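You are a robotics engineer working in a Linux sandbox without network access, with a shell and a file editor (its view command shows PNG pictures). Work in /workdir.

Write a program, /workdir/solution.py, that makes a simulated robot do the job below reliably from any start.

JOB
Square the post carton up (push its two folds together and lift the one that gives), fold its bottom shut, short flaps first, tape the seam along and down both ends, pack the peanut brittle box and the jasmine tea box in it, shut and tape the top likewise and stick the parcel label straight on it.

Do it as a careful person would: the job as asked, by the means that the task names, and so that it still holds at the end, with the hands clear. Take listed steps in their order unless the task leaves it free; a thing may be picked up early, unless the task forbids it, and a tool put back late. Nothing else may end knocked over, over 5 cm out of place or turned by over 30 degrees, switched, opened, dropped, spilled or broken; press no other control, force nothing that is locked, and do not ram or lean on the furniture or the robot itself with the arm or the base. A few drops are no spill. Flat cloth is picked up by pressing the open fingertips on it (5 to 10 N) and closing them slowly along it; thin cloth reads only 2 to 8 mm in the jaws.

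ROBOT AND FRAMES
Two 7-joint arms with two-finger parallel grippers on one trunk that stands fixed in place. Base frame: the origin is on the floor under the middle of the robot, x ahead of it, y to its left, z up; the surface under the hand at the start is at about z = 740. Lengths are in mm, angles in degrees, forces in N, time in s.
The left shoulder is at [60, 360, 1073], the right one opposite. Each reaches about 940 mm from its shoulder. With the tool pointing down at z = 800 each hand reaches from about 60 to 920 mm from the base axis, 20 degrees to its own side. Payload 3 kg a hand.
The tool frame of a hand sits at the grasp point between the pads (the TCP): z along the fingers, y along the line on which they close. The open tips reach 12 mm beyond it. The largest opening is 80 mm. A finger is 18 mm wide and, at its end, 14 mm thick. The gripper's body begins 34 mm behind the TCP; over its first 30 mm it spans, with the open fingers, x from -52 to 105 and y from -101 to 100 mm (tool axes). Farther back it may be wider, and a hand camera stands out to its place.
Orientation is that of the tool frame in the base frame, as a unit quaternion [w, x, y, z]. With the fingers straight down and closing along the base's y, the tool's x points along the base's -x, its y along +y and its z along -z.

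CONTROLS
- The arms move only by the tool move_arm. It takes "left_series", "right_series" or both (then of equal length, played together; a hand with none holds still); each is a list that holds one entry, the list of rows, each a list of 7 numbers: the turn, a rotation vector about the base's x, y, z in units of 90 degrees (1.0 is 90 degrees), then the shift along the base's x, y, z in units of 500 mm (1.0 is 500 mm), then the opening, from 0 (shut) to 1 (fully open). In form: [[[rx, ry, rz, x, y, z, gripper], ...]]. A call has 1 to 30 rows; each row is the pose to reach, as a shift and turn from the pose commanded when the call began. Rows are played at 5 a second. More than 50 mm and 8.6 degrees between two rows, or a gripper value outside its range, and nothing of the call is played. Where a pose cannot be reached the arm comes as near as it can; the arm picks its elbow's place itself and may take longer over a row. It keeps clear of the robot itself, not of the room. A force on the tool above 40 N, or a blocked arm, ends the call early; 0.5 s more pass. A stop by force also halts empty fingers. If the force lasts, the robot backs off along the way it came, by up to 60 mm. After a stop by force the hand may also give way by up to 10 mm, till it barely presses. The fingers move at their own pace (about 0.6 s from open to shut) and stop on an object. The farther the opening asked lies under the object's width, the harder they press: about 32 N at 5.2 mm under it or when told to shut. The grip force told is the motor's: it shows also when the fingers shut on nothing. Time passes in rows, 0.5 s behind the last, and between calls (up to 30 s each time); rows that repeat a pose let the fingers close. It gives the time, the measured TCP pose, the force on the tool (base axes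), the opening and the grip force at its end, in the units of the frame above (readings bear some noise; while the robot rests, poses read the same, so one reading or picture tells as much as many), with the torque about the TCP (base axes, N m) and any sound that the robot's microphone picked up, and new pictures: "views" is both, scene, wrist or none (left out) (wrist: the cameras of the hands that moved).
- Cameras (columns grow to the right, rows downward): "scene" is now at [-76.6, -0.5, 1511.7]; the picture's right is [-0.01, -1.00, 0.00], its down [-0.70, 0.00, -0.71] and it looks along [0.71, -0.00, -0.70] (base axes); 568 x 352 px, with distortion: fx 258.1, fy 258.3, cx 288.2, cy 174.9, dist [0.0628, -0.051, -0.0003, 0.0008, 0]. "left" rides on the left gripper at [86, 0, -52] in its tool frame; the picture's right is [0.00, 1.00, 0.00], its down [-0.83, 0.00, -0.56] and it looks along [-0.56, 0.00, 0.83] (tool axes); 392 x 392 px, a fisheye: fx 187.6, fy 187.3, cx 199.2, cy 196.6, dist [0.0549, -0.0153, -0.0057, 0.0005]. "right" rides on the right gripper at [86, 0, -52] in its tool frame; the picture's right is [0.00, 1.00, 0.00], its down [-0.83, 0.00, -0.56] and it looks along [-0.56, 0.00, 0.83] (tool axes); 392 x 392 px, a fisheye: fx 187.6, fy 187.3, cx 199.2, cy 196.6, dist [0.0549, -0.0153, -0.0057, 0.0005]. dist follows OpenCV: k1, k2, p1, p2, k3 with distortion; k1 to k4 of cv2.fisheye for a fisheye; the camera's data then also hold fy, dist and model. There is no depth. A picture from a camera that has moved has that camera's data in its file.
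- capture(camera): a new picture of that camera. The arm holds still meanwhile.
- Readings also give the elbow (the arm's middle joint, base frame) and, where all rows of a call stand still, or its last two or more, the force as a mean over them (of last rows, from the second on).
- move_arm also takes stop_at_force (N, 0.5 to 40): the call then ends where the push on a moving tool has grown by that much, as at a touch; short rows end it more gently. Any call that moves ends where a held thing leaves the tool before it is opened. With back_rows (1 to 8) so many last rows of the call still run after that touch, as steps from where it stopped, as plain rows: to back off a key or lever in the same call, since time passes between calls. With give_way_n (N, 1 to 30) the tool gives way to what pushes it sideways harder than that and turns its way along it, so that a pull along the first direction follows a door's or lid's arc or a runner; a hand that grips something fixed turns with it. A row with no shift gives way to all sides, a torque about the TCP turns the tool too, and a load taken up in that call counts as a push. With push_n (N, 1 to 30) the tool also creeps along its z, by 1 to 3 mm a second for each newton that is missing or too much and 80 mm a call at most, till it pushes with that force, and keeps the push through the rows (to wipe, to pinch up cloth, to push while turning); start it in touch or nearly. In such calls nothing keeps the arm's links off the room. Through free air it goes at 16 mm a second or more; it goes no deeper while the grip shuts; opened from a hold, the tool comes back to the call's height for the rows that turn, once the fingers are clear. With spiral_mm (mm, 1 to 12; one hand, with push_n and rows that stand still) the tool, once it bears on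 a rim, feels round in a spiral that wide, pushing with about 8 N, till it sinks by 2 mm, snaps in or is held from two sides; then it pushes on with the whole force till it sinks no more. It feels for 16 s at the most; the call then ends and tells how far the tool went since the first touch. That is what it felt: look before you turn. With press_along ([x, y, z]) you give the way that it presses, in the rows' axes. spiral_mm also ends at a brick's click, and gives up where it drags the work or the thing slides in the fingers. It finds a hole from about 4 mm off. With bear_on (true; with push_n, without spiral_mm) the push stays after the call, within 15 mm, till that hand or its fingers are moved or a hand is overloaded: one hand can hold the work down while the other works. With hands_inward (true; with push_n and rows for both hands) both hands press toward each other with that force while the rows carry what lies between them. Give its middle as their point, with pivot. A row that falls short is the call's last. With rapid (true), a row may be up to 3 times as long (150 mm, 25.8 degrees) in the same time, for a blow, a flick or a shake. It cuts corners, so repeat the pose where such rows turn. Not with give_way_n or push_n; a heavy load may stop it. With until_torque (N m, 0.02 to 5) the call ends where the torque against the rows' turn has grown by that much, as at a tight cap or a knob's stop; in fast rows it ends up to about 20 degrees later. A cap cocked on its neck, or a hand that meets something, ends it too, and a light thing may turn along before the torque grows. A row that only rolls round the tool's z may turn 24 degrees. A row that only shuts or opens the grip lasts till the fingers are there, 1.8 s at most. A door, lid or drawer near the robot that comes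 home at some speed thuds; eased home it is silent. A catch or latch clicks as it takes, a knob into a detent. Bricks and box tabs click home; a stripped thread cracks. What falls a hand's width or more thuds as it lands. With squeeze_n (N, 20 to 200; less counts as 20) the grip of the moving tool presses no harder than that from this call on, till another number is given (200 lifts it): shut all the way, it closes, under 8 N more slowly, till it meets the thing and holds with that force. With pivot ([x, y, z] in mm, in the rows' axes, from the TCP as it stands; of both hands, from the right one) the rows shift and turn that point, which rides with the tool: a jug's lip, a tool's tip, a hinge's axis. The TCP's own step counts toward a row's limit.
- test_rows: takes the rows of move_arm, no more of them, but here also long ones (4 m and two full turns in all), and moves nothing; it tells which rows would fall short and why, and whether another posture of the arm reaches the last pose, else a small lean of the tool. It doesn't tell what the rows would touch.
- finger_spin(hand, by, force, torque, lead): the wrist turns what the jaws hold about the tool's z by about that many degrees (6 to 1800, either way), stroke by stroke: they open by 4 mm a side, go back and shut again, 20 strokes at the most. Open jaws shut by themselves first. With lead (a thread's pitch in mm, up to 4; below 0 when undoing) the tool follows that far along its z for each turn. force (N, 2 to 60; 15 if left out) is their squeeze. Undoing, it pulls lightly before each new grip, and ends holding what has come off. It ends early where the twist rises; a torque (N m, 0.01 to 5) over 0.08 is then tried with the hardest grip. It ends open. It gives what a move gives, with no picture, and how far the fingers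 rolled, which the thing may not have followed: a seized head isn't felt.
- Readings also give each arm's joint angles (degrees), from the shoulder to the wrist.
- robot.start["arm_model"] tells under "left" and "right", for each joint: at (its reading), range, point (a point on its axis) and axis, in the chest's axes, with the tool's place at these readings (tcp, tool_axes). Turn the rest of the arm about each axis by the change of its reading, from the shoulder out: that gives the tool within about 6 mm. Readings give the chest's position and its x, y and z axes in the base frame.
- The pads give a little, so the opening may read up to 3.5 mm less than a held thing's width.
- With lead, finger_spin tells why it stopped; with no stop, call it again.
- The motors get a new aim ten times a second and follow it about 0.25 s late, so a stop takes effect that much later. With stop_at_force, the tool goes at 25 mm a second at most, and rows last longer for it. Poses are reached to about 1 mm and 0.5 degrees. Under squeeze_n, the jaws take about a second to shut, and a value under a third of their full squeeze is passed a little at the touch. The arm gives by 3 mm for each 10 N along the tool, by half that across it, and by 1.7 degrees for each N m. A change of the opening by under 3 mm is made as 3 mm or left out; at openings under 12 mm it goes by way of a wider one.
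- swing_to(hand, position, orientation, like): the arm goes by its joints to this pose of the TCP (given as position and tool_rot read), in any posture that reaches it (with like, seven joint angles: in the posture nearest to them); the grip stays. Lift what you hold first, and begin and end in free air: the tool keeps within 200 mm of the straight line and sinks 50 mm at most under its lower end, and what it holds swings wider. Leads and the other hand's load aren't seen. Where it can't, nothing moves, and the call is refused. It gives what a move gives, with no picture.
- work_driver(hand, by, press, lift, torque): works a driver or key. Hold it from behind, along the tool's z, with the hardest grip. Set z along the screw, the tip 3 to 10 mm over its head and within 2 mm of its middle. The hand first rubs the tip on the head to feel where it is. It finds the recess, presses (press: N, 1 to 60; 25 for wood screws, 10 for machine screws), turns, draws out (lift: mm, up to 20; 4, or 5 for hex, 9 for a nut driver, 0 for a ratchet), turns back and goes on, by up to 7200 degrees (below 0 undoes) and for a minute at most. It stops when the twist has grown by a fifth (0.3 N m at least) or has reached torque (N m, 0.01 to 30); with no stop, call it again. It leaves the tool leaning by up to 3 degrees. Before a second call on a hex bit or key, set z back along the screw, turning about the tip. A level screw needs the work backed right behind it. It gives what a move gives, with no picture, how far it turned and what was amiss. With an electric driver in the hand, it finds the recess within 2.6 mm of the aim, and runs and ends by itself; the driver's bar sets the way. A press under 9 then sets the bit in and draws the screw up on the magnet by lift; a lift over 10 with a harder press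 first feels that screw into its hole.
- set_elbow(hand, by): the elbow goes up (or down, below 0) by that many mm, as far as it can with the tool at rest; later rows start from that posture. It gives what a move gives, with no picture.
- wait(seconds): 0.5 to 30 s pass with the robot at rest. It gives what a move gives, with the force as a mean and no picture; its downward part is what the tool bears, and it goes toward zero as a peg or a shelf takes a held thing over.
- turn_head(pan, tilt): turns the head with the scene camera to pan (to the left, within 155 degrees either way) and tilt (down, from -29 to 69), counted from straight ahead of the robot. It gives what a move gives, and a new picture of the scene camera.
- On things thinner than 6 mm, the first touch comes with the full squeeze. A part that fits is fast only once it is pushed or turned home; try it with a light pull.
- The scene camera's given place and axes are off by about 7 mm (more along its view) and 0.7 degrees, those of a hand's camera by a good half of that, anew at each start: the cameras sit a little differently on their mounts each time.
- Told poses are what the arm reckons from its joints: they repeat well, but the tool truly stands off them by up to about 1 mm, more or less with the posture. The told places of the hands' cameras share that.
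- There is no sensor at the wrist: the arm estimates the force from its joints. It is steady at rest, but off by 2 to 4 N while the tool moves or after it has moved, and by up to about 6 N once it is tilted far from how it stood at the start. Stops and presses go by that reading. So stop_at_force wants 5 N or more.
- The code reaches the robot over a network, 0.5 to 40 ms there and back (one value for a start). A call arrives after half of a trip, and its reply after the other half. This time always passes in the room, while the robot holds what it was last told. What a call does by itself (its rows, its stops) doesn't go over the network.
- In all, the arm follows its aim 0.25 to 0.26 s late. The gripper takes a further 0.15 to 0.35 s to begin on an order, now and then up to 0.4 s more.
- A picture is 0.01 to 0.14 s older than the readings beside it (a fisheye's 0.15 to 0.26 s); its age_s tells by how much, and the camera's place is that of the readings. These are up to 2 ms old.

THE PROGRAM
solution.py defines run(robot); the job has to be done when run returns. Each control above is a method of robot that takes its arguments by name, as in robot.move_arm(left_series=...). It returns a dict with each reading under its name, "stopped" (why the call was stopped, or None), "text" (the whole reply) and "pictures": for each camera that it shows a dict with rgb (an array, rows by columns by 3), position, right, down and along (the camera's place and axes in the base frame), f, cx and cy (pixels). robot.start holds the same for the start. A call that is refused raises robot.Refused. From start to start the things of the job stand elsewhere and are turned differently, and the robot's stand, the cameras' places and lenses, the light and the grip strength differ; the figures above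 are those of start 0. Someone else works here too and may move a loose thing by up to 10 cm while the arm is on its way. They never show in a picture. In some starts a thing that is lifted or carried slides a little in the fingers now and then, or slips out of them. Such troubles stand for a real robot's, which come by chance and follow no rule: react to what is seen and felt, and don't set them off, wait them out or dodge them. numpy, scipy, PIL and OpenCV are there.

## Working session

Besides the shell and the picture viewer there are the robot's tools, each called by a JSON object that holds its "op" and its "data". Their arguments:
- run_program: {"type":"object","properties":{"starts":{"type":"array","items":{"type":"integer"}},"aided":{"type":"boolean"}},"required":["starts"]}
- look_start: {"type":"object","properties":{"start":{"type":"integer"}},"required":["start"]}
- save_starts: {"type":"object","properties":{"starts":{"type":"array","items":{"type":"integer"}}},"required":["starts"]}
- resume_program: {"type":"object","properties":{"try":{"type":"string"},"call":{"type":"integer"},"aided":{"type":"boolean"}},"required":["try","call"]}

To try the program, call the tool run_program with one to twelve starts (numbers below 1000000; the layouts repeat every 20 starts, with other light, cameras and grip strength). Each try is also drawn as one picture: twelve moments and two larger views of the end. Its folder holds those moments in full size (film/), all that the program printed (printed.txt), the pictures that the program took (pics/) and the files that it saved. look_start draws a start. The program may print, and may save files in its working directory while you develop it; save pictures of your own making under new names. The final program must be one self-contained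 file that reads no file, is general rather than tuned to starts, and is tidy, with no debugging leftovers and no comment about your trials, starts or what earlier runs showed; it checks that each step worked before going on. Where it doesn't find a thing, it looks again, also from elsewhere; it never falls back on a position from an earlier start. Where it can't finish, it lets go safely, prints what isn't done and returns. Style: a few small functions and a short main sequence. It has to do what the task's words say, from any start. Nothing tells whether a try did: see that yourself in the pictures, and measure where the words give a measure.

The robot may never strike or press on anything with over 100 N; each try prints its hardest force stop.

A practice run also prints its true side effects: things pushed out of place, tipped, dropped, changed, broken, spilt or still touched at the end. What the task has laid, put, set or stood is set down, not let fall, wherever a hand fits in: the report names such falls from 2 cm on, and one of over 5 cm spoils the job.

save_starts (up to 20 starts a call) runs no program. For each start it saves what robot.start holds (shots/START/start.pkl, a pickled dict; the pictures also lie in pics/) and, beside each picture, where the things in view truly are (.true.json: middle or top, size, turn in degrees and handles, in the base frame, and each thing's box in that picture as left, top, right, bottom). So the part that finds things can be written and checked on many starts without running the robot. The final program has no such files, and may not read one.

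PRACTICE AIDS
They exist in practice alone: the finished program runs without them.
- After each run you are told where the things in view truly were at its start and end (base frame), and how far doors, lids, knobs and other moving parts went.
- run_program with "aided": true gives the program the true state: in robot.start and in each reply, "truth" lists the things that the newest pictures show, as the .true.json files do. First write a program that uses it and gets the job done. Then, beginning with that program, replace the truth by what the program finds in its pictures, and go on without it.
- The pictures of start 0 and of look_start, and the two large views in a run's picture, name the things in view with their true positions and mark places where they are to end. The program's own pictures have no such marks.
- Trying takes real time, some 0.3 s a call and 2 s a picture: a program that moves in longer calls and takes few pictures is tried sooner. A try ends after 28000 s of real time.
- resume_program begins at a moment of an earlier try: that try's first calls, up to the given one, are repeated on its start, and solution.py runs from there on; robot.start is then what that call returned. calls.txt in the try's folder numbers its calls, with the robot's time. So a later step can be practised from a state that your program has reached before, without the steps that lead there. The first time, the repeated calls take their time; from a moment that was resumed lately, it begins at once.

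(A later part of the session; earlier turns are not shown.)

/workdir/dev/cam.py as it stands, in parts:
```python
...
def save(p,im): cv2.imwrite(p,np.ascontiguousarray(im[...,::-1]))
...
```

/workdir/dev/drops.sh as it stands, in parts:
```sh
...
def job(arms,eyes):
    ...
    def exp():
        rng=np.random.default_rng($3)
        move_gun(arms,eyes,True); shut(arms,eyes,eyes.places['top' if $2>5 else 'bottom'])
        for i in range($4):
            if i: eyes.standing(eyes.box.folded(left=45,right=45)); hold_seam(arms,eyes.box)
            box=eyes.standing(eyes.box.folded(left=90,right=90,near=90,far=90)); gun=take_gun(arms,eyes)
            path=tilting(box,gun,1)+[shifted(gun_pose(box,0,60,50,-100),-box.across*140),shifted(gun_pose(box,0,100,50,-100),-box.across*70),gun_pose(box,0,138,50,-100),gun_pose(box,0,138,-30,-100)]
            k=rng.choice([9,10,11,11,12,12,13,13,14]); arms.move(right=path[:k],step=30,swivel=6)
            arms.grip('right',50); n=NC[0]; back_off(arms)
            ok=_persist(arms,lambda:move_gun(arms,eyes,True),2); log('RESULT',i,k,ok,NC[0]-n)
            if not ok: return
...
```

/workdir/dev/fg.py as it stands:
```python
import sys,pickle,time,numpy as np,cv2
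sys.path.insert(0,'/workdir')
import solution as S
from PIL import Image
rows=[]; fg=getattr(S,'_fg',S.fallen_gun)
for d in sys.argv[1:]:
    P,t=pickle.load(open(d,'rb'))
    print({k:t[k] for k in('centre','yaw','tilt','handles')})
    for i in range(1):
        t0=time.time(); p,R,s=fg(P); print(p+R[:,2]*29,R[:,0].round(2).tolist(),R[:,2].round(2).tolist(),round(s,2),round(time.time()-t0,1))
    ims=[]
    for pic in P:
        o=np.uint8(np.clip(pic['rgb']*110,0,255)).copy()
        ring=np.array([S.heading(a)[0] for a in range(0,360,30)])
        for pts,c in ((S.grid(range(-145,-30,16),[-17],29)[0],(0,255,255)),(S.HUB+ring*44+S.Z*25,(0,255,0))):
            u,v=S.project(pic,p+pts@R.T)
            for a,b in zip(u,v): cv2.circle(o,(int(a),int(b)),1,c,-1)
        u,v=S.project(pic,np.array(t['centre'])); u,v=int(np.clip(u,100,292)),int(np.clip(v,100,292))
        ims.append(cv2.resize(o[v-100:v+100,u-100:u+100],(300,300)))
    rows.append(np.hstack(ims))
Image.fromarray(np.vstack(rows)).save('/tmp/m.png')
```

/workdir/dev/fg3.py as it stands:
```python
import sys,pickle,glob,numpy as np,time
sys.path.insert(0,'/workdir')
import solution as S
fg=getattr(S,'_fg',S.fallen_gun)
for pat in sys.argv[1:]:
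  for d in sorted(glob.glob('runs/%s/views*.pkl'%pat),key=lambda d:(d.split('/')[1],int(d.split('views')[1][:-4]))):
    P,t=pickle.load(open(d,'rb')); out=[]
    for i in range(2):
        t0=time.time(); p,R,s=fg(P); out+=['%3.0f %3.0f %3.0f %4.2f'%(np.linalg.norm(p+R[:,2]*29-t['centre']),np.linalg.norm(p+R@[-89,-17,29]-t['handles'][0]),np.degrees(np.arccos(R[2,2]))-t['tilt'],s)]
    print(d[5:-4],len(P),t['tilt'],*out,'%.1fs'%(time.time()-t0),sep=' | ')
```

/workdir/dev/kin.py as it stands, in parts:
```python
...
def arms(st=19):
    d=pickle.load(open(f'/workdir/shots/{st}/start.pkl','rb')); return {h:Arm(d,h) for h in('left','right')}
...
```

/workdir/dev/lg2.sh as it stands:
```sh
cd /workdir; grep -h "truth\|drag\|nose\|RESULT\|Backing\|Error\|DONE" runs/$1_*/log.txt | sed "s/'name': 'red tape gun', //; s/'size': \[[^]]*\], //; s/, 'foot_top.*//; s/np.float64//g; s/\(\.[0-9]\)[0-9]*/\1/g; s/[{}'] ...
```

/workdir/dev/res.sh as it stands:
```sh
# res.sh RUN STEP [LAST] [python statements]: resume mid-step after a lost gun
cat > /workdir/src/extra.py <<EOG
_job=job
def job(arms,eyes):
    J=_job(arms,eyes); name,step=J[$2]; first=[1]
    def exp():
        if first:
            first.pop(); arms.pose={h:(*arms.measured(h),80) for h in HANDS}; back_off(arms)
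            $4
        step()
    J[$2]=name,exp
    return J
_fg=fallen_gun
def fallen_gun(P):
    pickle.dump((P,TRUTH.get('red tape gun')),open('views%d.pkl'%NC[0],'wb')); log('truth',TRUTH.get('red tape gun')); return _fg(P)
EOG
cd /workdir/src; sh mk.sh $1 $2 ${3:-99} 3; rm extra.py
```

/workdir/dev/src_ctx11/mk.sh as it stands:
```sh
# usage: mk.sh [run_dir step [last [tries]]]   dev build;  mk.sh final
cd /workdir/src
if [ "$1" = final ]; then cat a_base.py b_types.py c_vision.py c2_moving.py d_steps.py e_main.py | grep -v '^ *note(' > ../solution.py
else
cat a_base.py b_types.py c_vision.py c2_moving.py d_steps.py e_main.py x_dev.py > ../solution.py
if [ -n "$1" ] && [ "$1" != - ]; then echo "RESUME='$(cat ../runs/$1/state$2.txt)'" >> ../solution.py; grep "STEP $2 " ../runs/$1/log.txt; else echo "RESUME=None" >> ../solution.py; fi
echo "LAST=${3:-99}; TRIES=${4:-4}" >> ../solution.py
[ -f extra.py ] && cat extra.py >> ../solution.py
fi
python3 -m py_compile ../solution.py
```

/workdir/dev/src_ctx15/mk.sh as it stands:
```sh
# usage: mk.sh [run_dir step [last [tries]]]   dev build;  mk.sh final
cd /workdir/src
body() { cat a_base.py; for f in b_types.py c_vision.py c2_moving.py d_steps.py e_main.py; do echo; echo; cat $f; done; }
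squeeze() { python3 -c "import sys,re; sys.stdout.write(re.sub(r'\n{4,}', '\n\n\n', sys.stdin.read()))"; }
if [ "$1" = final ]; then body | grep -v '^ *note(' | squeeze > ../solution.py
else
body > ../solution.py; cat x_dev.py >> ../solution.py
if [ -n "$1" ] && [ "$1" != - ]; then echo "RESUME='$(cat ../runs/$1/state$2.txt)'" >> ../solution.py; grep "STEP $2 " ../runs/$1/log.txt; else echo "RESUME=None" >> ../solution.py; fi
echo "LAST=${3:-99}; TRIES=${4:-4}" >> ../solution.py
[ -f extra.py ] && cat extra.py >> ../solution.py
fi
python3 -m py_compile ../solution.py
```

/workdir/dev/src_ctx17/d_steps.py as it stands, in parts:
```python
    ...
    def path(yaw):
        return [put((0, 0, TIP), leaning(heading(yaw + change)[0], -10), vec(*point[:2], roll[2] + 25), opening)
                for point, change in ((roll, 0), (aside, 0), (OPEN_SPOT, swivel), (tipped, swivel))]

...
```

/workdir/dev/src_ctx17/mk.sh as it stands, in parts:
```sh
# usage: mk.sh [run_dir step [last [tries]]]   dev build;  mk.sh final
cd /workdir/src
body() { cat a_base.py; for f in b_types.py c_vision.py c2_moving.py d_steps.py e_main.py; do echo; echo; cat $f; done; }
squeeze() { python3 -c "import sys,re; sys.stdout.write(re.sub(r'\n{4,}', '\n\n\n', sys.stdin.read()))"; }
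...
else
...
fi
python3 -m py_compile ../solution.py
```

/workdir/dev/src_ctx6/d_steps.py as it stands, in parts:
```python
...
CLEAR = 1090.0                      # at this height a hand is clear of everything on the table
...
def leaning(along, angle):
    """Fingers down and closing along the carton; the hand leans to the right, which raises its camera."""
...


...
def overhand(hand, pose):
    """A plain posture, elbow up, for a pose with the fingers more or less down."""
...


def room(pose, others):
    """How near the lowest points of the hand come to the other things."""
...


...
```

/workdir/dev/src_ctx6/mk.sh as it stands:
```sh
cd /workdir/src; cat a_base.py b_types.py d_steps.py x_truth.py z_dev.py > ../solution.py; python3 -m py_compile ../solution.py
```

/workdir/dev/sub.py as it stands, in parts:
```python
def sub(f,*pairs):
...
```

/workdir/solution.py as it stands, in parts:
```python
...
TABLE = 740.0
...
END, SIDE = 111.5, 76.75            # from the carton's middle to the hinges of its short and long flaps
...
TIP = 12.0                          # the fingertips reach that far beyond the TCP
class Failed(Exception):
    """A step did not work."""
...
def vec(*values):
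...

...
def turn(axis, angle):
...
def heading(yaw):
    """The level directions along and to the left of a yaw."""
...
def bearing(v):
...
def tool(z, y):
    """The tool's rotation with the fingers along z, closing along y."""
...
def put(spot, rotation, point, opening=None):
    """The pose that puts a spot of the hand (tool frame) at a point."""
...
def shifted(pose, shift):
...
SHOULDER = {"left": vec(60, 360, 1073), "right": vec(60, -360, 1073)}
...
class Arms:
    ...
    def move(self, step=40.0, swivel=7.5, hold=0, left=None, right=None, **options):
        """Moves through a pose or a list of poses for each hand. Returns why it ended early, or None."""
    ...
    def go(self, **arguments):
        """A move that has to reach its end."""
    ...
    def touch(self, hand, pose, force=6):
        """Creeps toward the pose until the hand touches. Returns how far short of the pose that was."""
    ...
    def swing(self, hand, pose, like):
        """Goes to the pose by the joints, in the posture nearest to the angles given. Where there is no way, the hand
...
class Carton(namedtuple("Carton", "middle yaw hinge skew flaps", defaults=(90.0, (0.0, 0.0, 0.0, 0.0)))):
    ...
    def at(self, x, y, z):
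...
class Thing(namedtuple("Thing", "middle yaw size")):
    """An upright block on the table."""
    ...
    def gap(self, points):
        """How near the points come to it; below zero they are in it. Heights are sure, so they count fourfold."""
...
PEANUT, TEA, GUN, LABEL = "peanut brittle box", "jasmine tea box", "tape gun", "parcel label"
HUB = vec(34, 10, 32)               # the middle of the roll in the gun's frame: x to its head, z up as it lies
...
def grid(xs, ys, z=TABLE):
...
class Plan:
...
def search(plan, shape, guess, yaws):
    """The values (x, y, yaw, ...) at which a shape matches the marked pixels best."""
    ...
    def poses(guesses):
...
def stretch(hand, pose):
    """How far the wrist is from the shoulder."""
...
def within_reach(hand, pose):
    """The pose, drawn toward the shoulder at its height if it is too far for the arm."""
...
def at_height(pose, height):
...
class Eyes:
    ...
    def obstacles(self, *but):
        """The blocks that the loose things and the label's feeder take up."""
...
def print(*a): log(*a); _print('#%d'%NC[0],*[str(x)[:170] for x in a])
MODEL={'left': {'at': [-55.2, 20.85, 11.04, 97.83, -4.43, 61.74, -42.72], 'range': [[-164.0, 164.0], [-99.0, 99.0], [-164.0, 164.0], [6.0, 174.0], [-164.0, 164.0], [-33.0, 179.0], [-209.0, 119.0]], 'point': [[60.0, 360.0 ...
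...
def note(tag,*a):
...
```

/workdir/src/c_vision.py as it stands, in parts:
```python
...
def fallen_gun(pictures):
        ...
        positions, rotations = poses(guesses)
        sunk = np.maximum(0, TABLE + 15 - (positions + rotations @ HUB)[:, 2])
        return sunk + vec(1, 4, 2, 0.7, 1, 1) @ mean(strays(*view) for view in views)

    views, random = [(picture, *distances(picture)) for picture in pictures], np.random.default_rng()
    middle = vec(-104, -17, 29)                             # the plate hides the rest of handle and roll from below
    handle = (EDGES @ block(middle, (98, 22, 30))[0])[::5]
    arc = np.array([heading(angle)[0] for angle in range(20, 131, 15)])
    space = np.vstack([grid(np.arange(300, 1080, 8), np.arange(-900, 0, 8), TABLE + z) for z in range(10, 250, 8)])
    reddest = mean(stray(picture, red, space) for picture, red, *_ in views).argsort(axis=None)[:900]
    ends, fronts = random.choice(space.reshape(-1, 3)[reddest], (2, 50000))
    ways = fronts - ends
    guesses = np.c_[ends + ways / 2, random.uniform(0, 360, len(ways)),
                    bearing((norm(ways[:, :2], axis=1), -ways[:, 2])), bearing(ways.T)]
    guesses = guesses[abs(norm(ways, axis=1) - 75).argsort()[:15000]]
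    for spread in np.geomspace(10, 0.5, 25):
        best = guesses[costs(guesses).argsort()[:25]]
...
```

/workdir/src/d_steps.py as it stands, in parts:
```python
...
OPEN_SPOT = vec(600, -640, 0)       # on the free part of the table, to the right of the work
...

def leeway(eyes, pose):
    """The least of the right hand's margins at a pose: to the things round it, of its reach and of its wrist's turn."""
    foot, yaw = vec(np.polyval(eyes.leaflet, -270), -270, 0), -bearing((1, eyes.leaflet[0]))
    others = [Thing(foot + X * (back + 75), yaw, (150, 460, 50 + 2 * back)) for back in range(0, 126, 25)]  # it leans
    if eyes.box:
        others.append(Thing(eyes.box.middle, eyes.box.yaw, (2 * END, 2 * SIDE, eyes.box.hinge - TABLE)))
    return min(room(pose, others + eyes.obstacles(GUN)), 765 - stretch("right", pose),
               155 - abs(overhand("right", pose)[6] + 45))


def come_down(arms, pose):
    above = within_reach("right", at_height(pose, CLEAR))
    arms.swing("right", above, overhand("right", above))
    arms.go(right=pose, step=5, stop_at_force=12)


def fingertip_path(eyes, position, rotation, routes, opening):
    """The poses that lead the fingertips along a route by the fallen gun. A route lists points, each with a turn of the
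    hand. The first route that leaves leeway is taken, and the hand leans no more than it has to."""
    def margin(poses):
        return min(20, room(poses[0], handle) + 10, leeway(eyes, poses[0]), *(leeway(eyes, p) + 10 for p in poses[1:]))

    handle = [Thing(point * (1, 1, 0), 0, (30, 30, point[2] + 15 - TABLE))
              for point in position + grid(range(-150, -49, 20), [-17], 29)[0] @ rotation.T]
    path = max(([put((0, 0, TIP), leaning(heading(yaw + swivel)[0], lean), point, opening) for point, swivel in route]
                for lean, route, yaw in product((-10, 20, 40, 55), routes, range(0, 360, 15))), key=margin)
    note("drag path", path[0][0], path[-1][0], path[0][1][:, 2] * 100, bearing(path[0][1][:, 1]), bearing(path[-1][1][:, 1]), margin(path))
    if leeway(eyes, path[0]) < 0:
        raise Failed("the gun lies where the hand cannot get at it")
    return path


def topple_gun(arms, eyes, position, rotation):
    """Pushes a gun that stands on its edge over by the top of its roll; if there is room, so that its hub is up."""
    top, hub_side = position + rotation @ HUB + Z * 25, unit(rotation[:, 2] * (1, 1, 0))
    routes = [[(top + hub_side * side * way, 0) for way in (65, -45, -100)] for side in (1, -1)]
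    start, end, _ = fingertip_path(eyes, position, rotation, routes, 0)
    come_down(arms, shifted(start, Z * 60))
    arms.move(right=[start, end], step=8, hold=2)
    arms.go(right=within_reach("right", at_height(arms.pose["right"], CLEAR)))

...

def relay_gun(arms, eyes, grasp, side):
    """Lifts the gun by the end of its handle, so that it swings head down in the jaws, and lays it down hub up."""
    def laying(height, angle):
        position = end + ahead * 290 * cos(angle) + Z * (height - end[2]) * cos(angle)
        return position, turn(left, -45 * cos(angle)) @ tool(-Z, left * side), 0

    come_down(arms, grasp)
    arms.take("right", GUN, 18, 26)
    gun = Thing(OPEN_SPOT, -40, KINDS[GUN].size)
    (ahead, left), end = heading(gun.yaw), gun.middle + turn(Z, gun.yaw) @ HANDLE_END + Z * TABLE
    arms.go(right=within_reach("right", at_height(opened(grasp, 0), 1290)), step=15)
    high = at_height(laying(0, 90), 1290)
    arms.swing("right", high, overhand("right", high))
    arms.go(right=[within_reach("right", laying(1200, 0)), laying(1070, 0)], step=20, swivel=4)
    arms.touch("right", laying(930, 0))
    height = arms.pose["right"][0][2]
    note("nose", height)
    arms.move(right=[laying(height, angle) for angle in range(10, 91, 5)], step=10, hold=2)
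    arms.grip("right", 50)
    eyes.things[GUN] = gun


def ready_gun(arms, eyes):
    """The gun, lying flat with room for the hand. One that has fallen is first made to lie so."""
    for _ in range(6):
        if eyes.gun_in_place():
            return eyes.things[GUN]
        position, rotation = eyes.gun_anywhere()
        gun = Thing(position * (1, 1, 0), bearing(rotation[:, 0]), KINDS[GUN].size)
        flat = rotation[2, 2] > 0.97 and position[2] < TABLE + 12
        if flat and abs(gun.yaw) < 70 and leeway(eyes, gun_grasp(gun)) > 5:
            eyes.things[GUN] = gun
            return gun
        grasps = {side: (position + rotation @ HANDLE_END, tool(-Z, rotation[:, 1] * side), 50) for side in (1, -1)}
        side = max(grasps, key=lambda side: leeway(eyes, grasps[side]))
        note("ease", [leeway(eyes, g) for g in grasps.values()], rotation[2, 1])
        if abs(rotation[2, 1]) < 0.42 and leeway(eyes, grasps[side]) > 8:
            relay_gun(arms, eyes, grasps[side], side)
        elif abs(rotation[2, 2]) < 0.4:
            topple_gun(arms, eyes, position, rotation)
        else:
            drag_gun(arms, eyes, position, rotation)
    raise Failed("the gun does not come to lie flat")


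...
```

```bash
cd /workdir/dev; grep -h "blocked" ../runs/149*/joints.txt | head -1 | cut -c150-; cat > /tmp/e2.py <<'E'
s=open('../src/d_steps.py').read()
a=s.index('def leeway('); b=s.index('def relay_gun(')
s=s[:a]+'''def leeway(eyes, pose):
    """The least of the right arm's margins at a pose: of hand and wrist to the things round them, of its reach and of
    its wrist's turn. The leaflet leans back, and the carton's flaps stand up like a roof."""
    foot, yaw = vec(np.polyval(eyes.leaflet, -270), -270, 0), -bearing((1, eyes.leaflet[0]))
    others = [Thing(foot + X * (back + 75), yaw, (150, 460, 50 + 2 * back)) for back in range(0, 126, 25)]
    others += [Thing(box.middle, box.yaw, (2 * END, width, box.hinge - TABLE + rise))
               for box in [eyes.box] if box for width, rise in ((2 * SIDE, 0), (80, 46))]
    fingers = pose[1][:, 2]
    wrist = pose[0] - fingers * 210 + tool(fingers, SHOULDER["right"] - pose[0])[:, 1] * 88 - Z * 45
    return min(room(pose, others + eyes.obstacles(GUN)), *(other.gap(wrist[None]) - 60 for other in others),
               765 - stretch("right", pose), 155 - abs(overhand("right", pose)[6] + 45))


def come_down(arms, pose):
    above = within_reach("right", at_height(pose, CLEAR))
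    arms.swing("right", above, overhand("right", above))
    arms.go(right=pose, step=5, stop_at_force=12)


def drag_routes(eyes, roll, rotation):
    """Ways to drag the gun by the top of its roll, as points with a turn of the hand at each. One on its edge is tipped
    over, best so that its hub is up. One that lies goes out into the open, and is best turned ahead on the way."""
    if abs(rotation[2, 2]) < 0.4:
        return [[(roll + Z * 50 - rotation[:, 2] * way, 0) for way in (0, side * 80)] for side in (1, -1)]
    top = roll + Z * 25
    aside, goal = top - (eyes.box.across if eyes.box else Y) * max(0, top[1] - OPEN_SPOT[1] - 150), OPEN_SPOT + Z * top
    return [[(top, 0), (aside, 0), ((aside + goal) / 2, swivel / 2), (goal, swivel)]
            for swivel in (np.clip(-bearing(rotation[:, 0]), -70, 70), 0)]


def drag_gun(arms, eyes, position, rotation):
    """Drags the gun under the fingertips. The hand leans no more than it has to."""
    def margin(poses):
        return min(20, room(poses[0], handle) + 10, leeway(eyes, poses[0]), *(leeway(eyes, p) + 10 for p in poses[1:]))

    handle = [Thing(point * (1, 1, 0), 0, (30, 30, point[2] + 15 - TABLE))
              for point in position + grid(range(-150, -49, 20), [-17], 29)[0] @ rotation.T]
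    ways = product((-10, 15, 30, 45, 60), drag_routes(eyes, position + rotation @ HUB, rotation), range(0, 360, 15))
    opening = 40 if abs(rotation[2, 2]) > 0.9 else 0
    press, *poses = max(([put((0, 0, TIP), leaning(heading(yaw + swivel)[0], lean), point, opening)
                          for point, swivel in route] for lean, route, yaw in ways), key=margin)
    note("drag", press[0], poses[-1][0], press[1][:, 2] * 100, bearing(press[1][:, 1]), bearing(poses[-1][1][:, 1]), margin([press] + poses))
    if leeway(eyes, press) < 0:
        raise Failed("the gun lies where the hand cannot get at it")
    come_down(arms, shifted(press, Z * 30))
    arms.touch("right", shifted(press, -Z * 25))
    for pose in poses:
        arms.move(right=at_height(pose, arms.pose["right"][0][2]), step=12, swivel=5, push_n=12, press_along=[0, 0, -1])
    arms.go(right=within_reach("right", at_height(arms.pose["right"], CLEAR)))


'''+s[b:]
s=s.replace('''        elif abs(rotation[2, 2]) < 0.4:
            topple_gun(arms, eyes, position, rotation)
''','')
open('../src/d_steps.py','w').write(s)
E
python3 /tmp/e2.py; cd ..;  sh dev/res.sh 147_start266 5 5 "eyes.box=Carton(vec(597,-237,0),3.7,BOTTOM_UP,90,(45,45,90,90))"; sed -i 's/TRIES=3/TRIES=1/' solution.py
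```

```text
d in row 4 (right hand): the arm was blocked (forearm  
#115 STEP 5 shut and tape the bottom
```

{"op": "resume_program", "data": {"try": "147_start266", "call": 198, "aided": true}}

```text
start 266: the program ran to its end; ended at 428 s after 33 calls; force stops 0; side effects: pc gun on the floor; picture: runs/150_start266/film.png
truly, at the start (base frame, mm): post carton middle [653.0, -251.0, 742.0], turned -78.0 degrees; peanut brittle box middle [489.0, -53.0, 758.0], turned -86.0 degrees; post carton inside top [609.0, -260.0, 818.0], turned -78.0 degrees; jasmine tea box middle [535.0, 158.0, 760.0], turned -99.0 degrees; parcel label middle [639.0, 20.0, 815.0], turned -89.0 degrees; post carton front bottom flap middle [566.0, -269.0, 742.0], turned to 0.0 degrees (shut 90.0, open 0.0); post carton left bottom flap middle [563.0, -234.0, 748.0], turned to 0.0 degrees (shut 90.0, open 0.0); post carton back bottom flap middle [597.0, -416.0, 751.0], turned to 0.0 degrees (shut 90.0, open 0.0); label feeder middle [665.0, 21.0, 777.0], turned -89.0 degrees; post carton left wall middle [646.0, -217.0, 748.0], turned to 2.0 degrees (shut 90.0, open 0.0); post carton back wall middle [684.0, -398.0, 751.0], turned to 178.0 degrees (shut 90.0, open 0.0); post carton left top flap middle [729.0, -199.0, 748.0], turned to 0.0 degrees (shut 90.0, open 0.0); post carton front top flap middle [740.0, -233.0, 742.0], turned to 0.0 degrees (shut 90.0, open 0.0); post carton back top flap middle [771.0, -380.0, 751.0], turned to 0.0 degrees (shut 90.0, open 0.0); red tape gun middle [701.0, -674.0, 769.0], turned 29.0 degrees
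truly, at the end (base frame, mm): post carton middle [549.0, -345.0, 866.0], turned -15.0 degrees; peanut brittle box middle [651.0, 174.0, 758.0], turned -85.0 degrees; post carton inside top [569.0, -271.0, 911.0], turned -15.0 degrees; jasmine tea box middle [535.0, 158.0, 760.0], turned -99.0 degrees; parcel label middle [639.0, 20.0, 815.0], turned -89.0 degrees; post carton front bottom flap middle [557.0, -316.0, 940.0], turned to 52.5 degrees (shut 90.0, open 0.0); post carton left bottom flap middle [498.0, -252.0, 915.0], turned to 87.2 degrees (shut 90.0, open 0.0); post carton left wall middle [461.0, -242.0, 866.0], turned to 89.8 degrees (shut 90.0, open 0.0); post carton right bottom flap middle [641.0, -290.0, 915.0], turned to 87.2 degrees (shut 90.0, open 0.0); post carton back bottom flap middle [582.0, -226.0, 940.0], turned to 52.5 degrees (shut 90.0, open 0.0); post carton front top flap middle [549.0, -344.0, 778.0], turned to 1.2 degrees (shut 90.0, open 0.0)
truly, parts that move: post carton front bottom flap turns from 90 (shut) to 0 (open) degrees: 0 at the start, 0 to 90.3 on the way, 52.5 at the end; post carton left bottom flap turns from 90 (shut) to 0 (open) degrees: 0 at the start, 0 to 90 on the way, 87.2 at the end; post carton back bottom flap turns from 90 (shut) to 0 (open) degrees: 0 at the start, 0 to 90.3 on the way, 52.5 at the end; post carton left wall turns from 90 (shut) to 0 (open) degrees: 2 at the start, 2 to 89.9 on the way, 89.8 at the end; post carton back wall turns from 90 (shut) to 0 (open) degrees: 178 at the start, 90.1 to 178 on the way, 90.2 at the end; post carton left top flap turns from 90 (shut) to 0 (open) degrees: 0 at the start, 0 to 0 on the way, 0 at the end; post carton front top flap turns from 90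 (shut) to 0 (open) degrees: 0 at the start, 0 to 1.2 on the way, 1.2 at the end; post carton back top flap turns from 90 (shut) to 0 (open) degrees: 0 at the start, 0 to 0 on the way, 0 at the end
#146 Backing off: the gun is not to be seen
#148 NOT DONE shut and tape the bottom
```

```bash
cd /workdir; sh dev/lg2.sh 150; grep "fallen\|taped" runs/150*/log.txt | cut -c1-120; grep "stopped\|short" runs/150*/joints.txt | sed 's/ L .* R / /' | cut -c1-200
```

```text
#137 truth centre: [412, -543, 1120], yaw: 0, tilt: 0
#146 Backing off: the gun is not to be seen
#148 NOT DONE shut and tape the bottom
#146 fallen [ 996.2 -373.8  814.2] [ 39.2  -0.2 -92. ] [-61.6  74.2 -26.4] 5.0376191444695
```

{"op": "resume_program", "data": {"try": "147_start266", "call": 194, "aided": true}}

```text
start 266: the program ran to its end; ended at 427 s after 36 calls; force stops 0; side effects: none; picture: runs/151_start266/film.png
truly, at the start (base frame, mm): post carton middle [653.0, -251.0, 742.0], turned -78.0 degrees; peanut brittle box middle [489.0, -53.0, 758.0], turned -86.0 degrees; post carton inside top [609.0, -260.0, 818.0], turned -78.0 degrees; jasmine tea box middle [535.0, 158.0, 760.0], turned -99.0 degrees; parcel label middle [639.0, 20.0, 815.0], turned -89.0 degrees; post carton front bottom flap middle [566.0, -269.0, 742.0], turned to 0.0 degrees (shut 90.0, open 0.0); post carton left bottom flap middle [563.0, -234.0, 748.0], turned to 0.0 degrees (shut 90.0, open 0.0); post carton back bottom flap middle [597.0, -416.0, 751.0], turned to 0.0 degrees (shut 90.0, open 0.0); label feeder middle [665.0, 21.0, 777.0], turned -89.0 degrees; post carton left wall middle [646.0, -217.0, 748.0], turned to 2.0 degrees (shut 90.0, open 0.0); post carton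 back wall middle [684.0, -398.0, 751.0], turned to 178.0 degrees (shut 90.0, open 0.0); post carton left top flap middle [729.0, -199.0, 748.0], turned to 0.0 degrees (shut 90.0, open 0.0); post carton front top flap middle [740.0, -233.0, 742.0], turned to 0.0 degrees (shut 90.0, open 0.0); post carton back top flap middle [771.0, -380.0, 751.0], turned to 0.0 degrees (shut 90.0, open 0.0); red tape gun middle [701.0, -674.0, 769.0], turned 29.0 degrees
truly, at the end (base frame, mm): post carton middle [602.0, -316.0, 866.0], turned 4.0 degrees; peanut brittle box middle [651.0, 174.0, 758.0], turned -85.0 degrees; jasmine tea box middle [535.0, 158.0, 760.0], turned -99.0 degrees; parcel label middle [639.0, 20.0, 815.0], turned -89.0 degrees; post carton front bottom flap middle [601.0, -285.0, 940.0], turned to 52.5 degrees (shut 90.0, open 0.0); post carton left bottom flap middle [524.0, -243.0, 915.0], turned to 87.2 degrees (shut 90.0, open 0.0); post carton left wall middle [486.0, -246.0, 866.0], turned to 89.8 degrees (shut 90.0, open 0.0)
truly, parts that move: post carton front bottom flap turns from 90 (shut) to 0 (open) degrees: 0 at the start, 0 to 90.3 on the way, 52.5 at the end; post carton left bottom flap turns from 90 (shut) to 0 (open) degrees: 0 at the start, 0 to 90 on the way, 87.2 at the end; post carton back bottom flap turns from 90 (shut) to 0 (open) degrees: 0 at the start, 0 to 90.3 on the way, 52.5 at the end; post carton left wall turns from 90 (shut) to 0 (open) degrees: 2 at the start, 2 to 89.9 on the way, 89.8 at the end; post carton back wall turns from 90 (shut) to 0 (open) degrees: 178 at the start, 90.1 to 178 on the way, 90.2 at the end; post carton left top flap turns from 90 (shut) to 0 (open) degrees: 0 at the start, 0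 to 0 on the way, 0 at the end; post carton front top flap turns from 90 (shut) to 0 (open) degrees: 0 at the start, 0 to 1.2 on the way, 1.2 at the end; post carton back top flap turns from 90 (shut) to 0 (open) degrees: 0 at the start, 0 to 0.4 on the way, 0.4 at the end
#149 Backing off: the gun lies where the hand cannot get at it
#151 NOT DONE shut and tape the bottom
```

```bash
cd /workdir; sh dev/lg2.sh 151; grep "fallen\|taped" runs/151*/log.txt | cut -c1-120; grep "stopped\|short" runs/151*/joints.txt | sed 's/ L .* R / /' | cut -c1-200
```

```text
#140 truth centre: [905, -238, 823], yaw: 178, tilt: 90
#149 drag [ 876.7 -235.8  857.5] [ 874.9 -315.6  853. ] [ 25.    6.7 -96.6] -75 -75 -7.1
#149 Backing off: the gun lies where the hand cannot get at it
#151 NOT DONE shut and tape the bottom
#149 fallen [ 902.5 -205.1  825.4] [-81.8   5.  -57.3] [ -2.2 -99.8  -5.6] 1.092768794298172
```

```bash
cd /workdir; python3 - <<'E'
import glob,re,sys,numpy as np
sys.path.insert(0,'/workdir')
import solution as S
from solution import *
import builtins
M=S.MODEL['right']
def fk(q):
    pts=[np.array(p,float) for p in M['point']]+[np.array(M['tcp'])]
    out=[]
    for i,p in enumerate(pts):
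        for j in reversed(range(min(i,7))):
            p=np.array(M['point'][j])+turn(M['axis'][j],q[j]-M['at'][j])@(p-M['point'][j])
        out.append(p+Z*1073)
    return out
rows=[]
for f in glob.glob('runs/1[2-4]*/joints.txt'):
    for l in open(f):
        m=re.search(r' R \[([^]]*)\]',l)
        q=list(map(int,m[1].split(',')))
        if q[3]<64: rows.append((q[3],q,l.split()[1],f[5:18],l[l.rindex(' w'):].strip()[:70]))
rows.sort(key=lambda r:r[0])
builtins.print(len(rows))
for r in rows[:6]+rows[6::max(1,len(rows)//8)]:
    o=fk(r[1]); builtins.print(r, round(norm(o[6]+(o[6]-o[7])/norm(o[6]-o[7])*110-SHOULDER['right'])), round(norm(o[4]-SHOULDER['right'])))
builtins.print(*[o.round() for o in fk([8,48,-8,84,-40,9,-121])])
E
```

```text
58
(23, [-32, 68, 8, 23, 2, 112, -21], 'move_arm', '121_start157/', 'w22.0') 796 719
(25, [-33, 58, 5, 25, 15, 131, -5], 'move_arm', '133_start239/', 'w0.0') 779 719
(25, [-30, 76, 1, 25, 7, 102, -23], 'move_arm', '121_start157/', 'w22.0') 802 719
(25, [-31, 77, 1, 25, 7, 102, -23], 'wait', '121_start157/', 'w22.0') 802 719
(25, [-31, 70, 4, 25, 5, 108, -22], 'move_arm', '121_start157/', 'w22.0') 799 719
(25, [-31, 70, 4, 25, 5, 108, -22], 'wait', '121_start157/', 'w22.0') 799 719
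(26, [-35, 55, 11, 26, 9, 108, 64], 'move_arm', '143_start239/', 'w79.9') 798 719
(29, [-35, 53, 10, 29, 9, 106, 64], 'wait', '143_start239/', 'w79.9') 799 719
(51, [14, 44, -6, 51, 0, 74, 25], 'move_arm', '147_start266/', 'w0.0') 791 703
(52, [-39, 40, 16, 52, 7, 96, 64], 'swing_to', '143_start239/', 'w79.9') 781 702
(55, [-16, 47, 0, 55, 0, 76, -12], 'move_arm', '129_start228/', 'w49.9') 785 698
(59, [-16, 65, 0, 59, 0, 54, -12], 'move_arm', '129_start228/', 'w49.9') 778 691
(62, [-16, 59, 0, 62, 0, 57, -12], 'move_arm', '129_start228/', 'w49.9') 773 686
(62, [-36, 55, 8, 62, 43, 120, 25], 'move_arm', '146_start239/', 'w49.8') 743 686
[  60. -360. 1073.] [  60. -360. 1073.] [ 293. -327. 1284.] [ 348. -331. 1224.] [ 690. -336. 1031.] [ 690. -336. 1031.] [ 813. -289.  987.] [ 880. -304.  914.]
```

```bash
cd /workdir/dev; cat > /tmp/e2.py <<'E'
s=open('../src/d_steps.py').read()
a=s.index('def leeway('); b=s.index('def come_down(')
s=s[:a]+'''def leeway(eyes, pose):
    """The least of the right arm's margins at a pose: of its reach, of its wrist's turn, and of hand and wrist to the
    things round them. The leaflet leans back, and the carton's flaps stand up like a roof."""
    wrist, box = pose[0] + tool(pose[1][:, 2], SHOULDER["right"] - pose[0]) @ (0, 88, -210), eyes.box
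    margins = [703 - norm(wrist - SHOULDER["right"]), 155 - abs(overhand("right", pose)[6] + 45)]
    foot, yaw = vec(np.polyval(eyes.leaflet, -270), -270, 0), -bearing((1, eyes.leaflet[0]))
    others = [Thing(foot + X * (back + 75), yaw, (150, 460, 50 + 2 * back)) for back in range(0, 126, 25)]
    if box:
        x, y, z = (wrist - box.at(0, 0, 0)) @ turn(Z, box.yaw)
        margins.append(norm(np.maximum(0, (abs(x) - END, abs(y) - SIDE, z - np.clip(SIDE - abs(y), 0, 46)))) - 60)
        others.append(Thing(box.middle, box.yaw, (2 * END, 2 * SIDE, box.hinge - TABLE)))
    return min(*margins, room(pose, others + eyes.obstacles(GUN)))


'''+s[b:]
s=s.replace('(-10, 15, 30, 45, 60)','(-10, 15, 30, 45)')
open('../src/d_steps.py','w').write(s)
E
python3 /tmp/e2.py; cd ..;  sh dev/res.sh 147_start266 5 5 "eyes.box=Carton(vec(597,-237,0),3.7,BOTTOM_UP,90,(45,45,90,90))"; sed -i 's/TRIES=3/TRIES=1/' solution.py
```

```text
#115 STEP 5 shut and tape the bottom
```

{"op": "resume_program", "data": {"try": "147_start266", "call": 194, "aided": true}}

```text
start 266: the program ran to its end; ended at 755 s after 182 calls; force stops 0; side effects: none; picture: runs/152_start266/film.png
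truly, at the start (base frame, mm): post carton middle [653.0, -251.0, 742.0], turned -78.0 degrees; peanut brittle box middle [489.0, -53.0, 758.0], turned -86.0 degrees; post carton inside top [609.0, -260.0, 818.0], turned -78.0 degrees; jasmine tea box middle [535.0, 158.0, 760.0], turned -99.0 degrees; parcel label middle [639.0, 20.0, 815.0], turned -89.0 degrees; post carton front bottom flap middle [566.0, -269.0, 742.0], turned to 0.0 degrees (shut 90.0, open 0.0); post carton left bottom flap middle [563.0, -234.0, 748.0], turned to 0.0 degrees (shut 90.0, open 0.0); post carton back bottom flap middle [597.0, -416.0, 751.0], turned to 0.0 degrees (shut 90.0, open 0.0); label feeder middle [665.0, 21.0, 777.0], turned -89.0 degrees; post carton left wall middle [646.0, -217.0, 748.0], turned to 2.0 degrees (shut 90.0, open 0.0); post carton back wall middle [684.0, -398.0, 751.0], turned to 178.0 degrees (shut 90.0, open 0.0); post carton left top flap middle [729.0, -199.0, 748.0], turned to 0.0 degrees (shut 90.0, open 0.0); post carton front top flap middle [740.0, -233.0, 742.0], turned to 0.0 degrees (shut 90.0, open 0.0); post carton back top flap middle [771.0, -380.0, 751.0], turned to 0.0 degrees (shut 90.0, open 0.0); red tape gun middle [701.0, -674.0, 769.0], turned 29.0 degrees
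truly, at the end (base frame, mm): post carton middle [607.0, -314.0, 866.0], turned 4.0 degrees; peanut brittle box middle [651.0, 174.0, 758.0], turned -85.0 degrees; post carton inside top [601.0, -238.0, 911.0], turned 4.0 degrees; jasmine tea box middle [535.0, 158.0, 760.0], turned -99.0 degrees; parcel label middle [639.0, 20.0, 815.0], turned -89.0 degrees; post carton right bottom flap middle [675.0, -232.0, 913.0], turned to 90.0 degrees (shut 90.0, open 0.0); post carton back bottom flap middle [598.0, -199.0, 917.0], turned to 90.3 degrees (shut 90.0, open 0.0); post carton front bottom flap middle [604.0, -276.0, 917.0], turned to 90.2 degrees (shut 90.0, open 0.0); post carton right wall middle [713.0, -229.0, 866.0], turned to 89.9 degrees (shut 90.0, open 0.0); post carton left bottom flap middle [528.0, -243.0, 913.0], turned to 90.0 degrees (shut 90.0, open 0.0); post carton back wall middle [595.0, -161.0, 866.0], turned to 90.1 degrees (shut 90.0, open 0.0); post carton right top flap middle [712.0, -229.0, 782.0], turned to 1.1 degrees (shut 90.0, open 0.0); post carton left wall middle [490.0, -246.0, 866.0], turned to 89.9 degrees (shut 90.0, open 0.0); post carton back top flap middle [595.0, -162.0, 778.0], turned to 0.8 degrees (shut 90.0, open 0.0); post carton left top flap middle [490.0, -246.0, 782.0], turned to 0.0 degrees (shut 90.0, open 0.0); label feeder middle [665.0, 21.0, 777.0], turned -89.0 degrees
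truly, parts that move: post carton front bottom flap turns from 90 (shut) to 0 (open) degrees: 0 at the start, 0 to 90.3 on the way, 90.2 at the end; post carton left bottom flap turns from 90 (shut) to 0 (open) degrees: 0 at the start, 0 to 90 on the way, 90 at the end; post carton back bottom flap turns from 90 (shut) to 0 (open) degrees: 0 at the start, 0 to 90.3 on the way, 90.3 at the end; post carton left wall turns from 90 (shut) to 0 (open) degrees: 2 at the start, 2 to 89.9 on the way, 89.9 at the end; post carton back wall turns from 90 (shut) to 0 (open) degrees: 178 at the start, 90.1 to 178 on the way, 90.1 at the end; post carton left top flap turns from 90 (shut) to 0 (open) degrees: 0 at the start, 0 to 0 on the way, 0 at the end; post carton front top flap turns from 90 (shut) to 0 (open) degrees: 0 at the start, 0 to 1.2 on the way, 1.1 at the end; post carton back top flap turns from 90 (shut) to 0 (open) degrees: 0 at the start, 0 to 0.8 on the way, 0.8 at the end
#297 DONE 755.3
```

```bash
cd /workdir; sh dev/lg2.sh 152; grep "fallen\|taped" runs/152*/log.txt | cut -c1-120; grep "stopped\|short" runs/152*/joints.txt | sed 's/ L .* R / /' | cut -c1-200
```

```text
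#140 truth centre: [905, -238, 823], yaw: 178, tilt: 90
#149 drag [ 877.6 -234.3  856.4] [ 875.6 -314.1  851.3] [ 25.    6.7 -96.6] -75 -75 13.7
#174 truth centre: [846, -407, 767], yaw: 120, tilt: 176
#182 drag [ 834.3 -368.9  807.2] [ 600.9 -638.1  807.2] [ 12.3 -12.3 -98.5] 45 -25 20
#209 truth centre: [568, -664, 767], yaw: 50, tilt: 176
#228 nose 1012.8
#297 DONE 755.3
#149 fallen [ 902.6 -203.9  825.2] [-80.    5.9 -59.7] [ -2.5 -99.8  -6.5] 1.106442341953516
#182 fallen [ 838.6 -410.9  795.4] [-52.4  84.8   7.6] [ 21.2  21.6 -95.3] 1.1268835801631212
#217 fallen [ 564.  -662.9  798.1] [62.2 77.6 10.4] [  8.4   6.6 -99.4] 1.214220206066966
#294 taped -1 [2.99, 2.92, 2.89, 2.79, 2.66, 2.49, 2.31, 2.51, 2.45, 2.51]
#297 taped 1 [3.13, 3.07, 3.04, 2.88, 2.68, 2.53, 2.31, 1.91, 1.79, 1.88]
154 move_arm [-5, 63, 24, 58, -25, 47, -176] [877, -234, 860] F[0, 1, 1] w0.0 stopped in row 11 (right hand): the force on the tool change 
187 move_arm [6, 56, -8, 71, 0, 44, 47] [834, -368, 812] F[-1, 0, 0] w40.0 stopped in row 11 (right hand): the force on the tool change 
228 move_arm [-19, 27, -15, 108, -23, 0, -147] [702, -748, 1012] F[-1, 2, 3] w22.0 stopped in row 22 (right hand): the force on the tool change 
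274 move_arm [-45, 0, 21, 166, 63, 96, -75] [296, -254, 948] F[-1, 1, -7] w22.0 stopped in row 7 (right hand): the force on the tool changed 
282 move_arm [-26, 34, -2, 119, 3, 25, 9] [567, -634, 770] F[-1, 0, -3] w22.0 stopped in row 7 (right hand): the force on the tool changed 
```

```bash
cd /workdir; sed -i 's/rng.choice(\[9,10,11,11,12,12,13,13,14\])/rng.choice([11,13,14,15,15,16,16])/' dev/drops.sh; sh dev/drops.sh 147_start266 5 3 6
```

```text
#115 STEP 5 shut and tape the bottom
```

{"op": "resume_program", "data": {"try": "147_start266", "call": 115, "aided": true}}

```text
start 266: the program ran to its end; ended at 644 s after 225 calls; force stops 0; side effects: none; picture: runs/153_start266/film.png
truly, at the start (base frame, mm): post carton middle [653.0, -251.0, 742.0], turned -78.0 degrees; peanut brittle box middle [489.0, -53.0, 758.0], turned -86.0 degrees; post carton inside top [609.0, -260.0, 818.0], turned -78.0 degrees; jasmine tea box middle [535.0, 158.0, 760.0], turned -99.0 degrees; parcel label middle [639.0, 20.0, 815.0], turned -89.0 degrees; post carton front bottom flap middle [566.0, -269.0, 742.0], turned to 0.0 degrees (shut 90.0, open 0.0); post carton left bottom flap middle [563.0, -234.0, 748.0], turned to 0.0 degrees (shut 90.0, open 0.0); post carton back bottom flap middle [597.0, -416.0, 751.0], turned to 0.0 degrees (shut 90.0, open 0.0); label feeder middle [665.0, 21.0, 777.0], turned -89.0 degrees; post carton left wall middle [646.0, -217.0, 748.0], turned to 2.0 degrees (shut 90.0, open 0.0); post carton back wall middle [684.0, -398.0, 751.0], turned to 178.0 degrees (shut 90.0, open 0.0); post carton left top flap middle [729.0, -199.0, 748.0], turned to 0.0 degrees (shut 90.0, open 0.0); post carton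 front top flap middle [740.0, -233.0, 742.0], turned to 0.0 degrees (shut 90.0, open 0.0); post carton back top flap middle [771.0, -380.0, 751.0], turned to 0.0 degrees (shut 90.0, open 0.0); red tape gun middle [701.0, -674.0, 769.0], turned 29.0 degrees
truly, at the end (base frame, mm): post carton middle [604.0, -314.0, 866.0], turned 4.0 degrees; peanut brittle box middle [651.0, 174.0, 758.0], turned -85.0 degrees; post carton inside top [599.0, -238.0, 911.0], turned 4.0 degrees; jasmine tea box middle [535.0, 158.0, 760.0], turned -99.0 degrees; parcel label middle [639.0, 20.0, 815.0], turned -89.0 degrees; post carton front bottom flap middle [602.0, -284.0, 940.0], turned to 52.5 degrees (shut 90.0, open 0.0); post carton left bottom flap middle [525.0, -242.0, 915.0], turned to 87.2 degrees (shut 90.0, open 0.0); post carton left wall middle [487.0, -244.0, 866.0], turned to 89.9 degrees (shut 90.0, open 0.0)
truly, parts that move: post carton front bottom flap turns from 90 (shut) to 0 (open) degrees: 0 at the start, -1.5 to 90.3 on the way, 52.5 at the end; post carton left bottom flap turns from 90 (shut) to 0 (open) degrees: 0 at the start, 0 to 121.8 on the way, 87.2 at the end; post carton back bottom flap turns from 90 (shut) to 0 (open) degrees: 0 at the start, -2.1 to 90.3 on the way, 52.5 at the end; post carton left wall turns from 90 (shut) to 0 (open) degrees: 2 at the start, 2 to 133.2 on the way, 89.9 at the end; post carton back wall turns from 90 (shut) to 0 (open) degrees: 178 at the start, 46.8 to 178 on the way, 90.1 at the end; post carton left top flap turns from 90 (shut) to 0 (open) degrees: 0 at the start, 0 to 0 on the way, 0 at the end; post carton front top flap turns from 90 (shut) to 0 (open) degrees: 0 at the start, 0 to 3.2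 on the way, 1.4 at the end; post carton back top flap turns from 90 (shut) to 0 (open) degrees: 0 at the start, -1.4 to 2.4 on the way, 0.6 at the end
#300 Backing off: the right hand touched nothing
#336 Backing off: the right hand touched nothing
#340 DONE 643.9
```

```bash
cd /workdir; sh dev/lg2.sh 153;  grep "stopped\|short" runs/153*/joints.txt | grep -v "tool change" | sed 's/ L .* R / /' | cut -c1-200
```

```text
#218 truth centre: [910, -232, 824], yaw: -172, tilt: 90
#227 drag [ 878.4 -235.3  859.7] [ 870.3 -155.7  859.9] [ 25.    6.7 -96.6] -75 -75 13.3
#252 truth centre: [904, -153, 827], yaw: -174, tilt: 90
#261 drag [ 867.3 -151.5  853.1] [854.1 -72.7 858.1] [ 43.3 -25.  -86.6] -120 -120 14.2
#286 truth centre: [873, -59, 769], yaw: -133, tilt: 0
#295 drag [ 826.7 -114.9  842.2] [ 595.8 -635.8  842.2] [ 35.4 -35.4 -86.6] -135 -135 20
#300 Backing off: the right hand touched nothing
#322 truth centre: [873, -59, 769], yaw: -133, tilt: 0
#331 drag [ 827.8 -114.5  839.5] [ 595.8 -635.8  839.5] [ 35.4 -35.4 -86.6] -135 -135 20
#336 Backing off: the right hand touched nothing
#340 RESULT 0 16 False 146
#340 DONE 643.9
193 move_arm [-19, 40, 16, 85, 75, 93, 45] [738, -228, 1065] F[-2, 3, -2] w0.0 stopped in row 9 (right hand): the held thing left the tool; 
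```

```bash
cd /workdir; grep "fallen\|ease" runs/153*/log.txt | cut -c1-120; python3 dev/fg.py runs/153_start266/views295.pkl; python3 - <<'E'
from PIL import Image
i=Image.open('/tmp/m.png'); o=Image.new('RGB',(1200,600)); o.paste(i.crop((0,0,1200,300)),(0,0)); o.paste(i.crop((1200,0,2400,300)),(0,300)); o.save('/tmp/m.png')
E
```

```text
#227 fallen [ 900.1 -200.5  826. ] [-81.3  -8.1 -57.7] [ 10.2 -99.5  -0.3] 1.0212457686662675
#227 ease [np.float64(-169.28436428824818), np.float64(-169.28436428824818)] -0.8169540604182968
#261 fallen [ 884.3 -122.1  825.7] [-70.6  -7.3 -70.4] [ 16.5 -98.4  -6.3] 1.1725378431379796
#261 ease [np.float64(-154.31113720158294), np.float64(-154.31113720158294)] -0.7071153507657135
#295 fallen [ 875.9 -104.4  801. ] [-43.8 -81.7  37.6] [-85.   24.1 -46.8] 1.887111911177635
#295 ease [np.float64(-154.77500281405526), np.float64(-154.77500281405526)] 0.7997839854096839
#331 fallen [ 877.2 -105.5  796.1] [-44.7 -80.3  39.3] [-86.4  27.4 -42.4] 1.8844140693545341
#331 ease [np.float64(-156.16513880339085), np.float64(-156.16513880339085)] 0.8160317628124658
{'centre': [873.0, -59.0, 769.0], 'yaw': -133.0, 'tilt': 0, 'handles': [[923.0, 22.0, 769.0]]}
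[851.8 -97.4 787.3] [-0.43, -0.82, 0.38] [-0.85, 0.24, -0.47] 1.89 2.0
```

View /tmp/m.png

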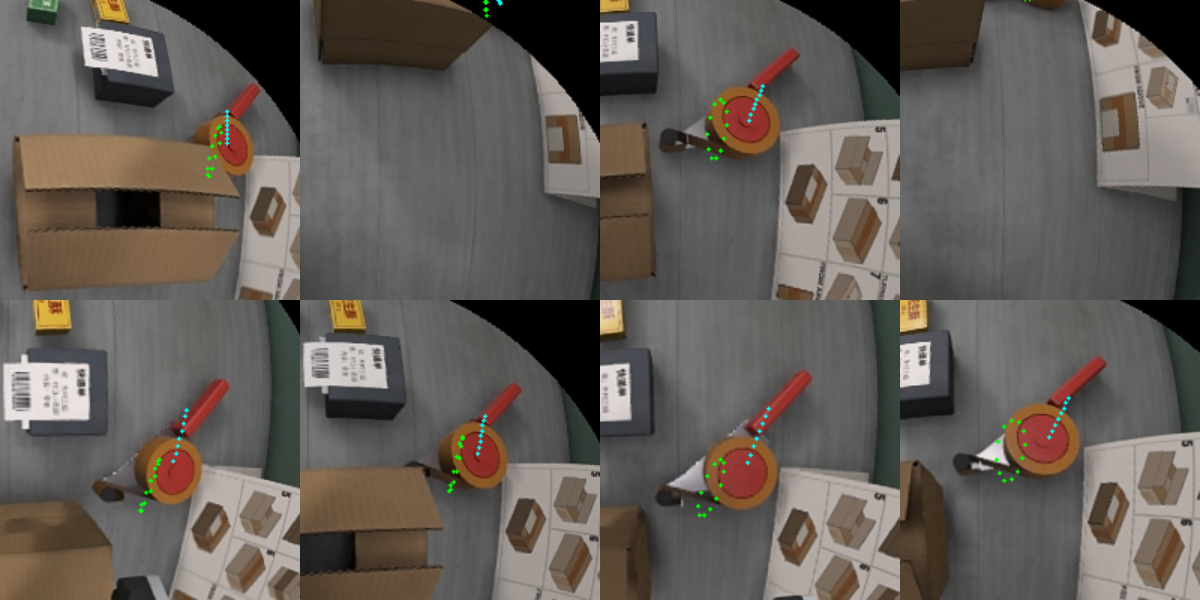

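```bash
cd /workdir/dev; cat > /tmp/e1.py <<'E'
from sub import sub
sub('c_vision.py','np.arange(-900, 0, 8)','np.arange(-900, 200, 8)')
sub('d_steps.py','''    """Ways to drag the gun by the top of its roll, as points with a turn of the hand at each. One on its edge is tipped
    over, best so that its hub is up. One that lies goes out into the open, and is best turned ahead on the way."""
    if abs(rotation[2, 2]) < 0.4:
        return [[(roll + Z * 50 - rotation[:, 2] * way, 0) for way in (0, side * 80)] for side in (1, -1)]
''','''    """Ways to drag the gun by the top of its roll, as points with a turn of the hand at each, the better way first.
    One on its edge is tipped over by its rim. One that lies goes out into the open, and is turned ahead on the way."""
    if abs(rotation[2, 2]) < 0.4:
        ways = sorted((rotation[:, 2], -rotation[:, 2]), key=lambda way: way @ (roll - OPEN_SPOT - Z * roll))
        return [[(roll + Z * 50 + way * reach, 0) for reach in (20, 90)] for way in ways]
''')
E
PYTHONPATH=. python3 /tmp/e1.py; cd ..; sh dev/drops.sh 147_start266 5 3 6;  python3 dev/fg3.py '153_*'
```

```text
#115 STEP 5 shut and tape the bottom
153_start266/views218 | 4 | 90 |  32  44  -2 2.02 |  31  44  -2 2.02 | 1.0s
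153_start266/views227 | 8 | 90 |   7   8   0 1.02 |   8   8   0 1.02 | 2.1s
153_start266/views252 | 4 | 90 |  25  91   5 2.06 |  89  48  -4 1.99 | 1.0s
153_start266/views261 | 8 | 90 |  16  16   3 1.17 |  15  15   4 1.17 | 1.9s
153_start266/views286 | 4 | 0 |   6   6   1 1.95 |   5   6   2 1.95 | 1.0s
153_start266/views295 | 8 | 0 |   6   7   5 0.84 |   6   7   7 0.84 | 1.8s
153_start266/views322 | 4 | 0 |   5   7   6 1.99 |   5   8   4 1.99 | 0.8s
153_start266/views331 | 8 | 0 |   5   8   8 0.86 |   5   7   8 0.86 | 1.7s
```

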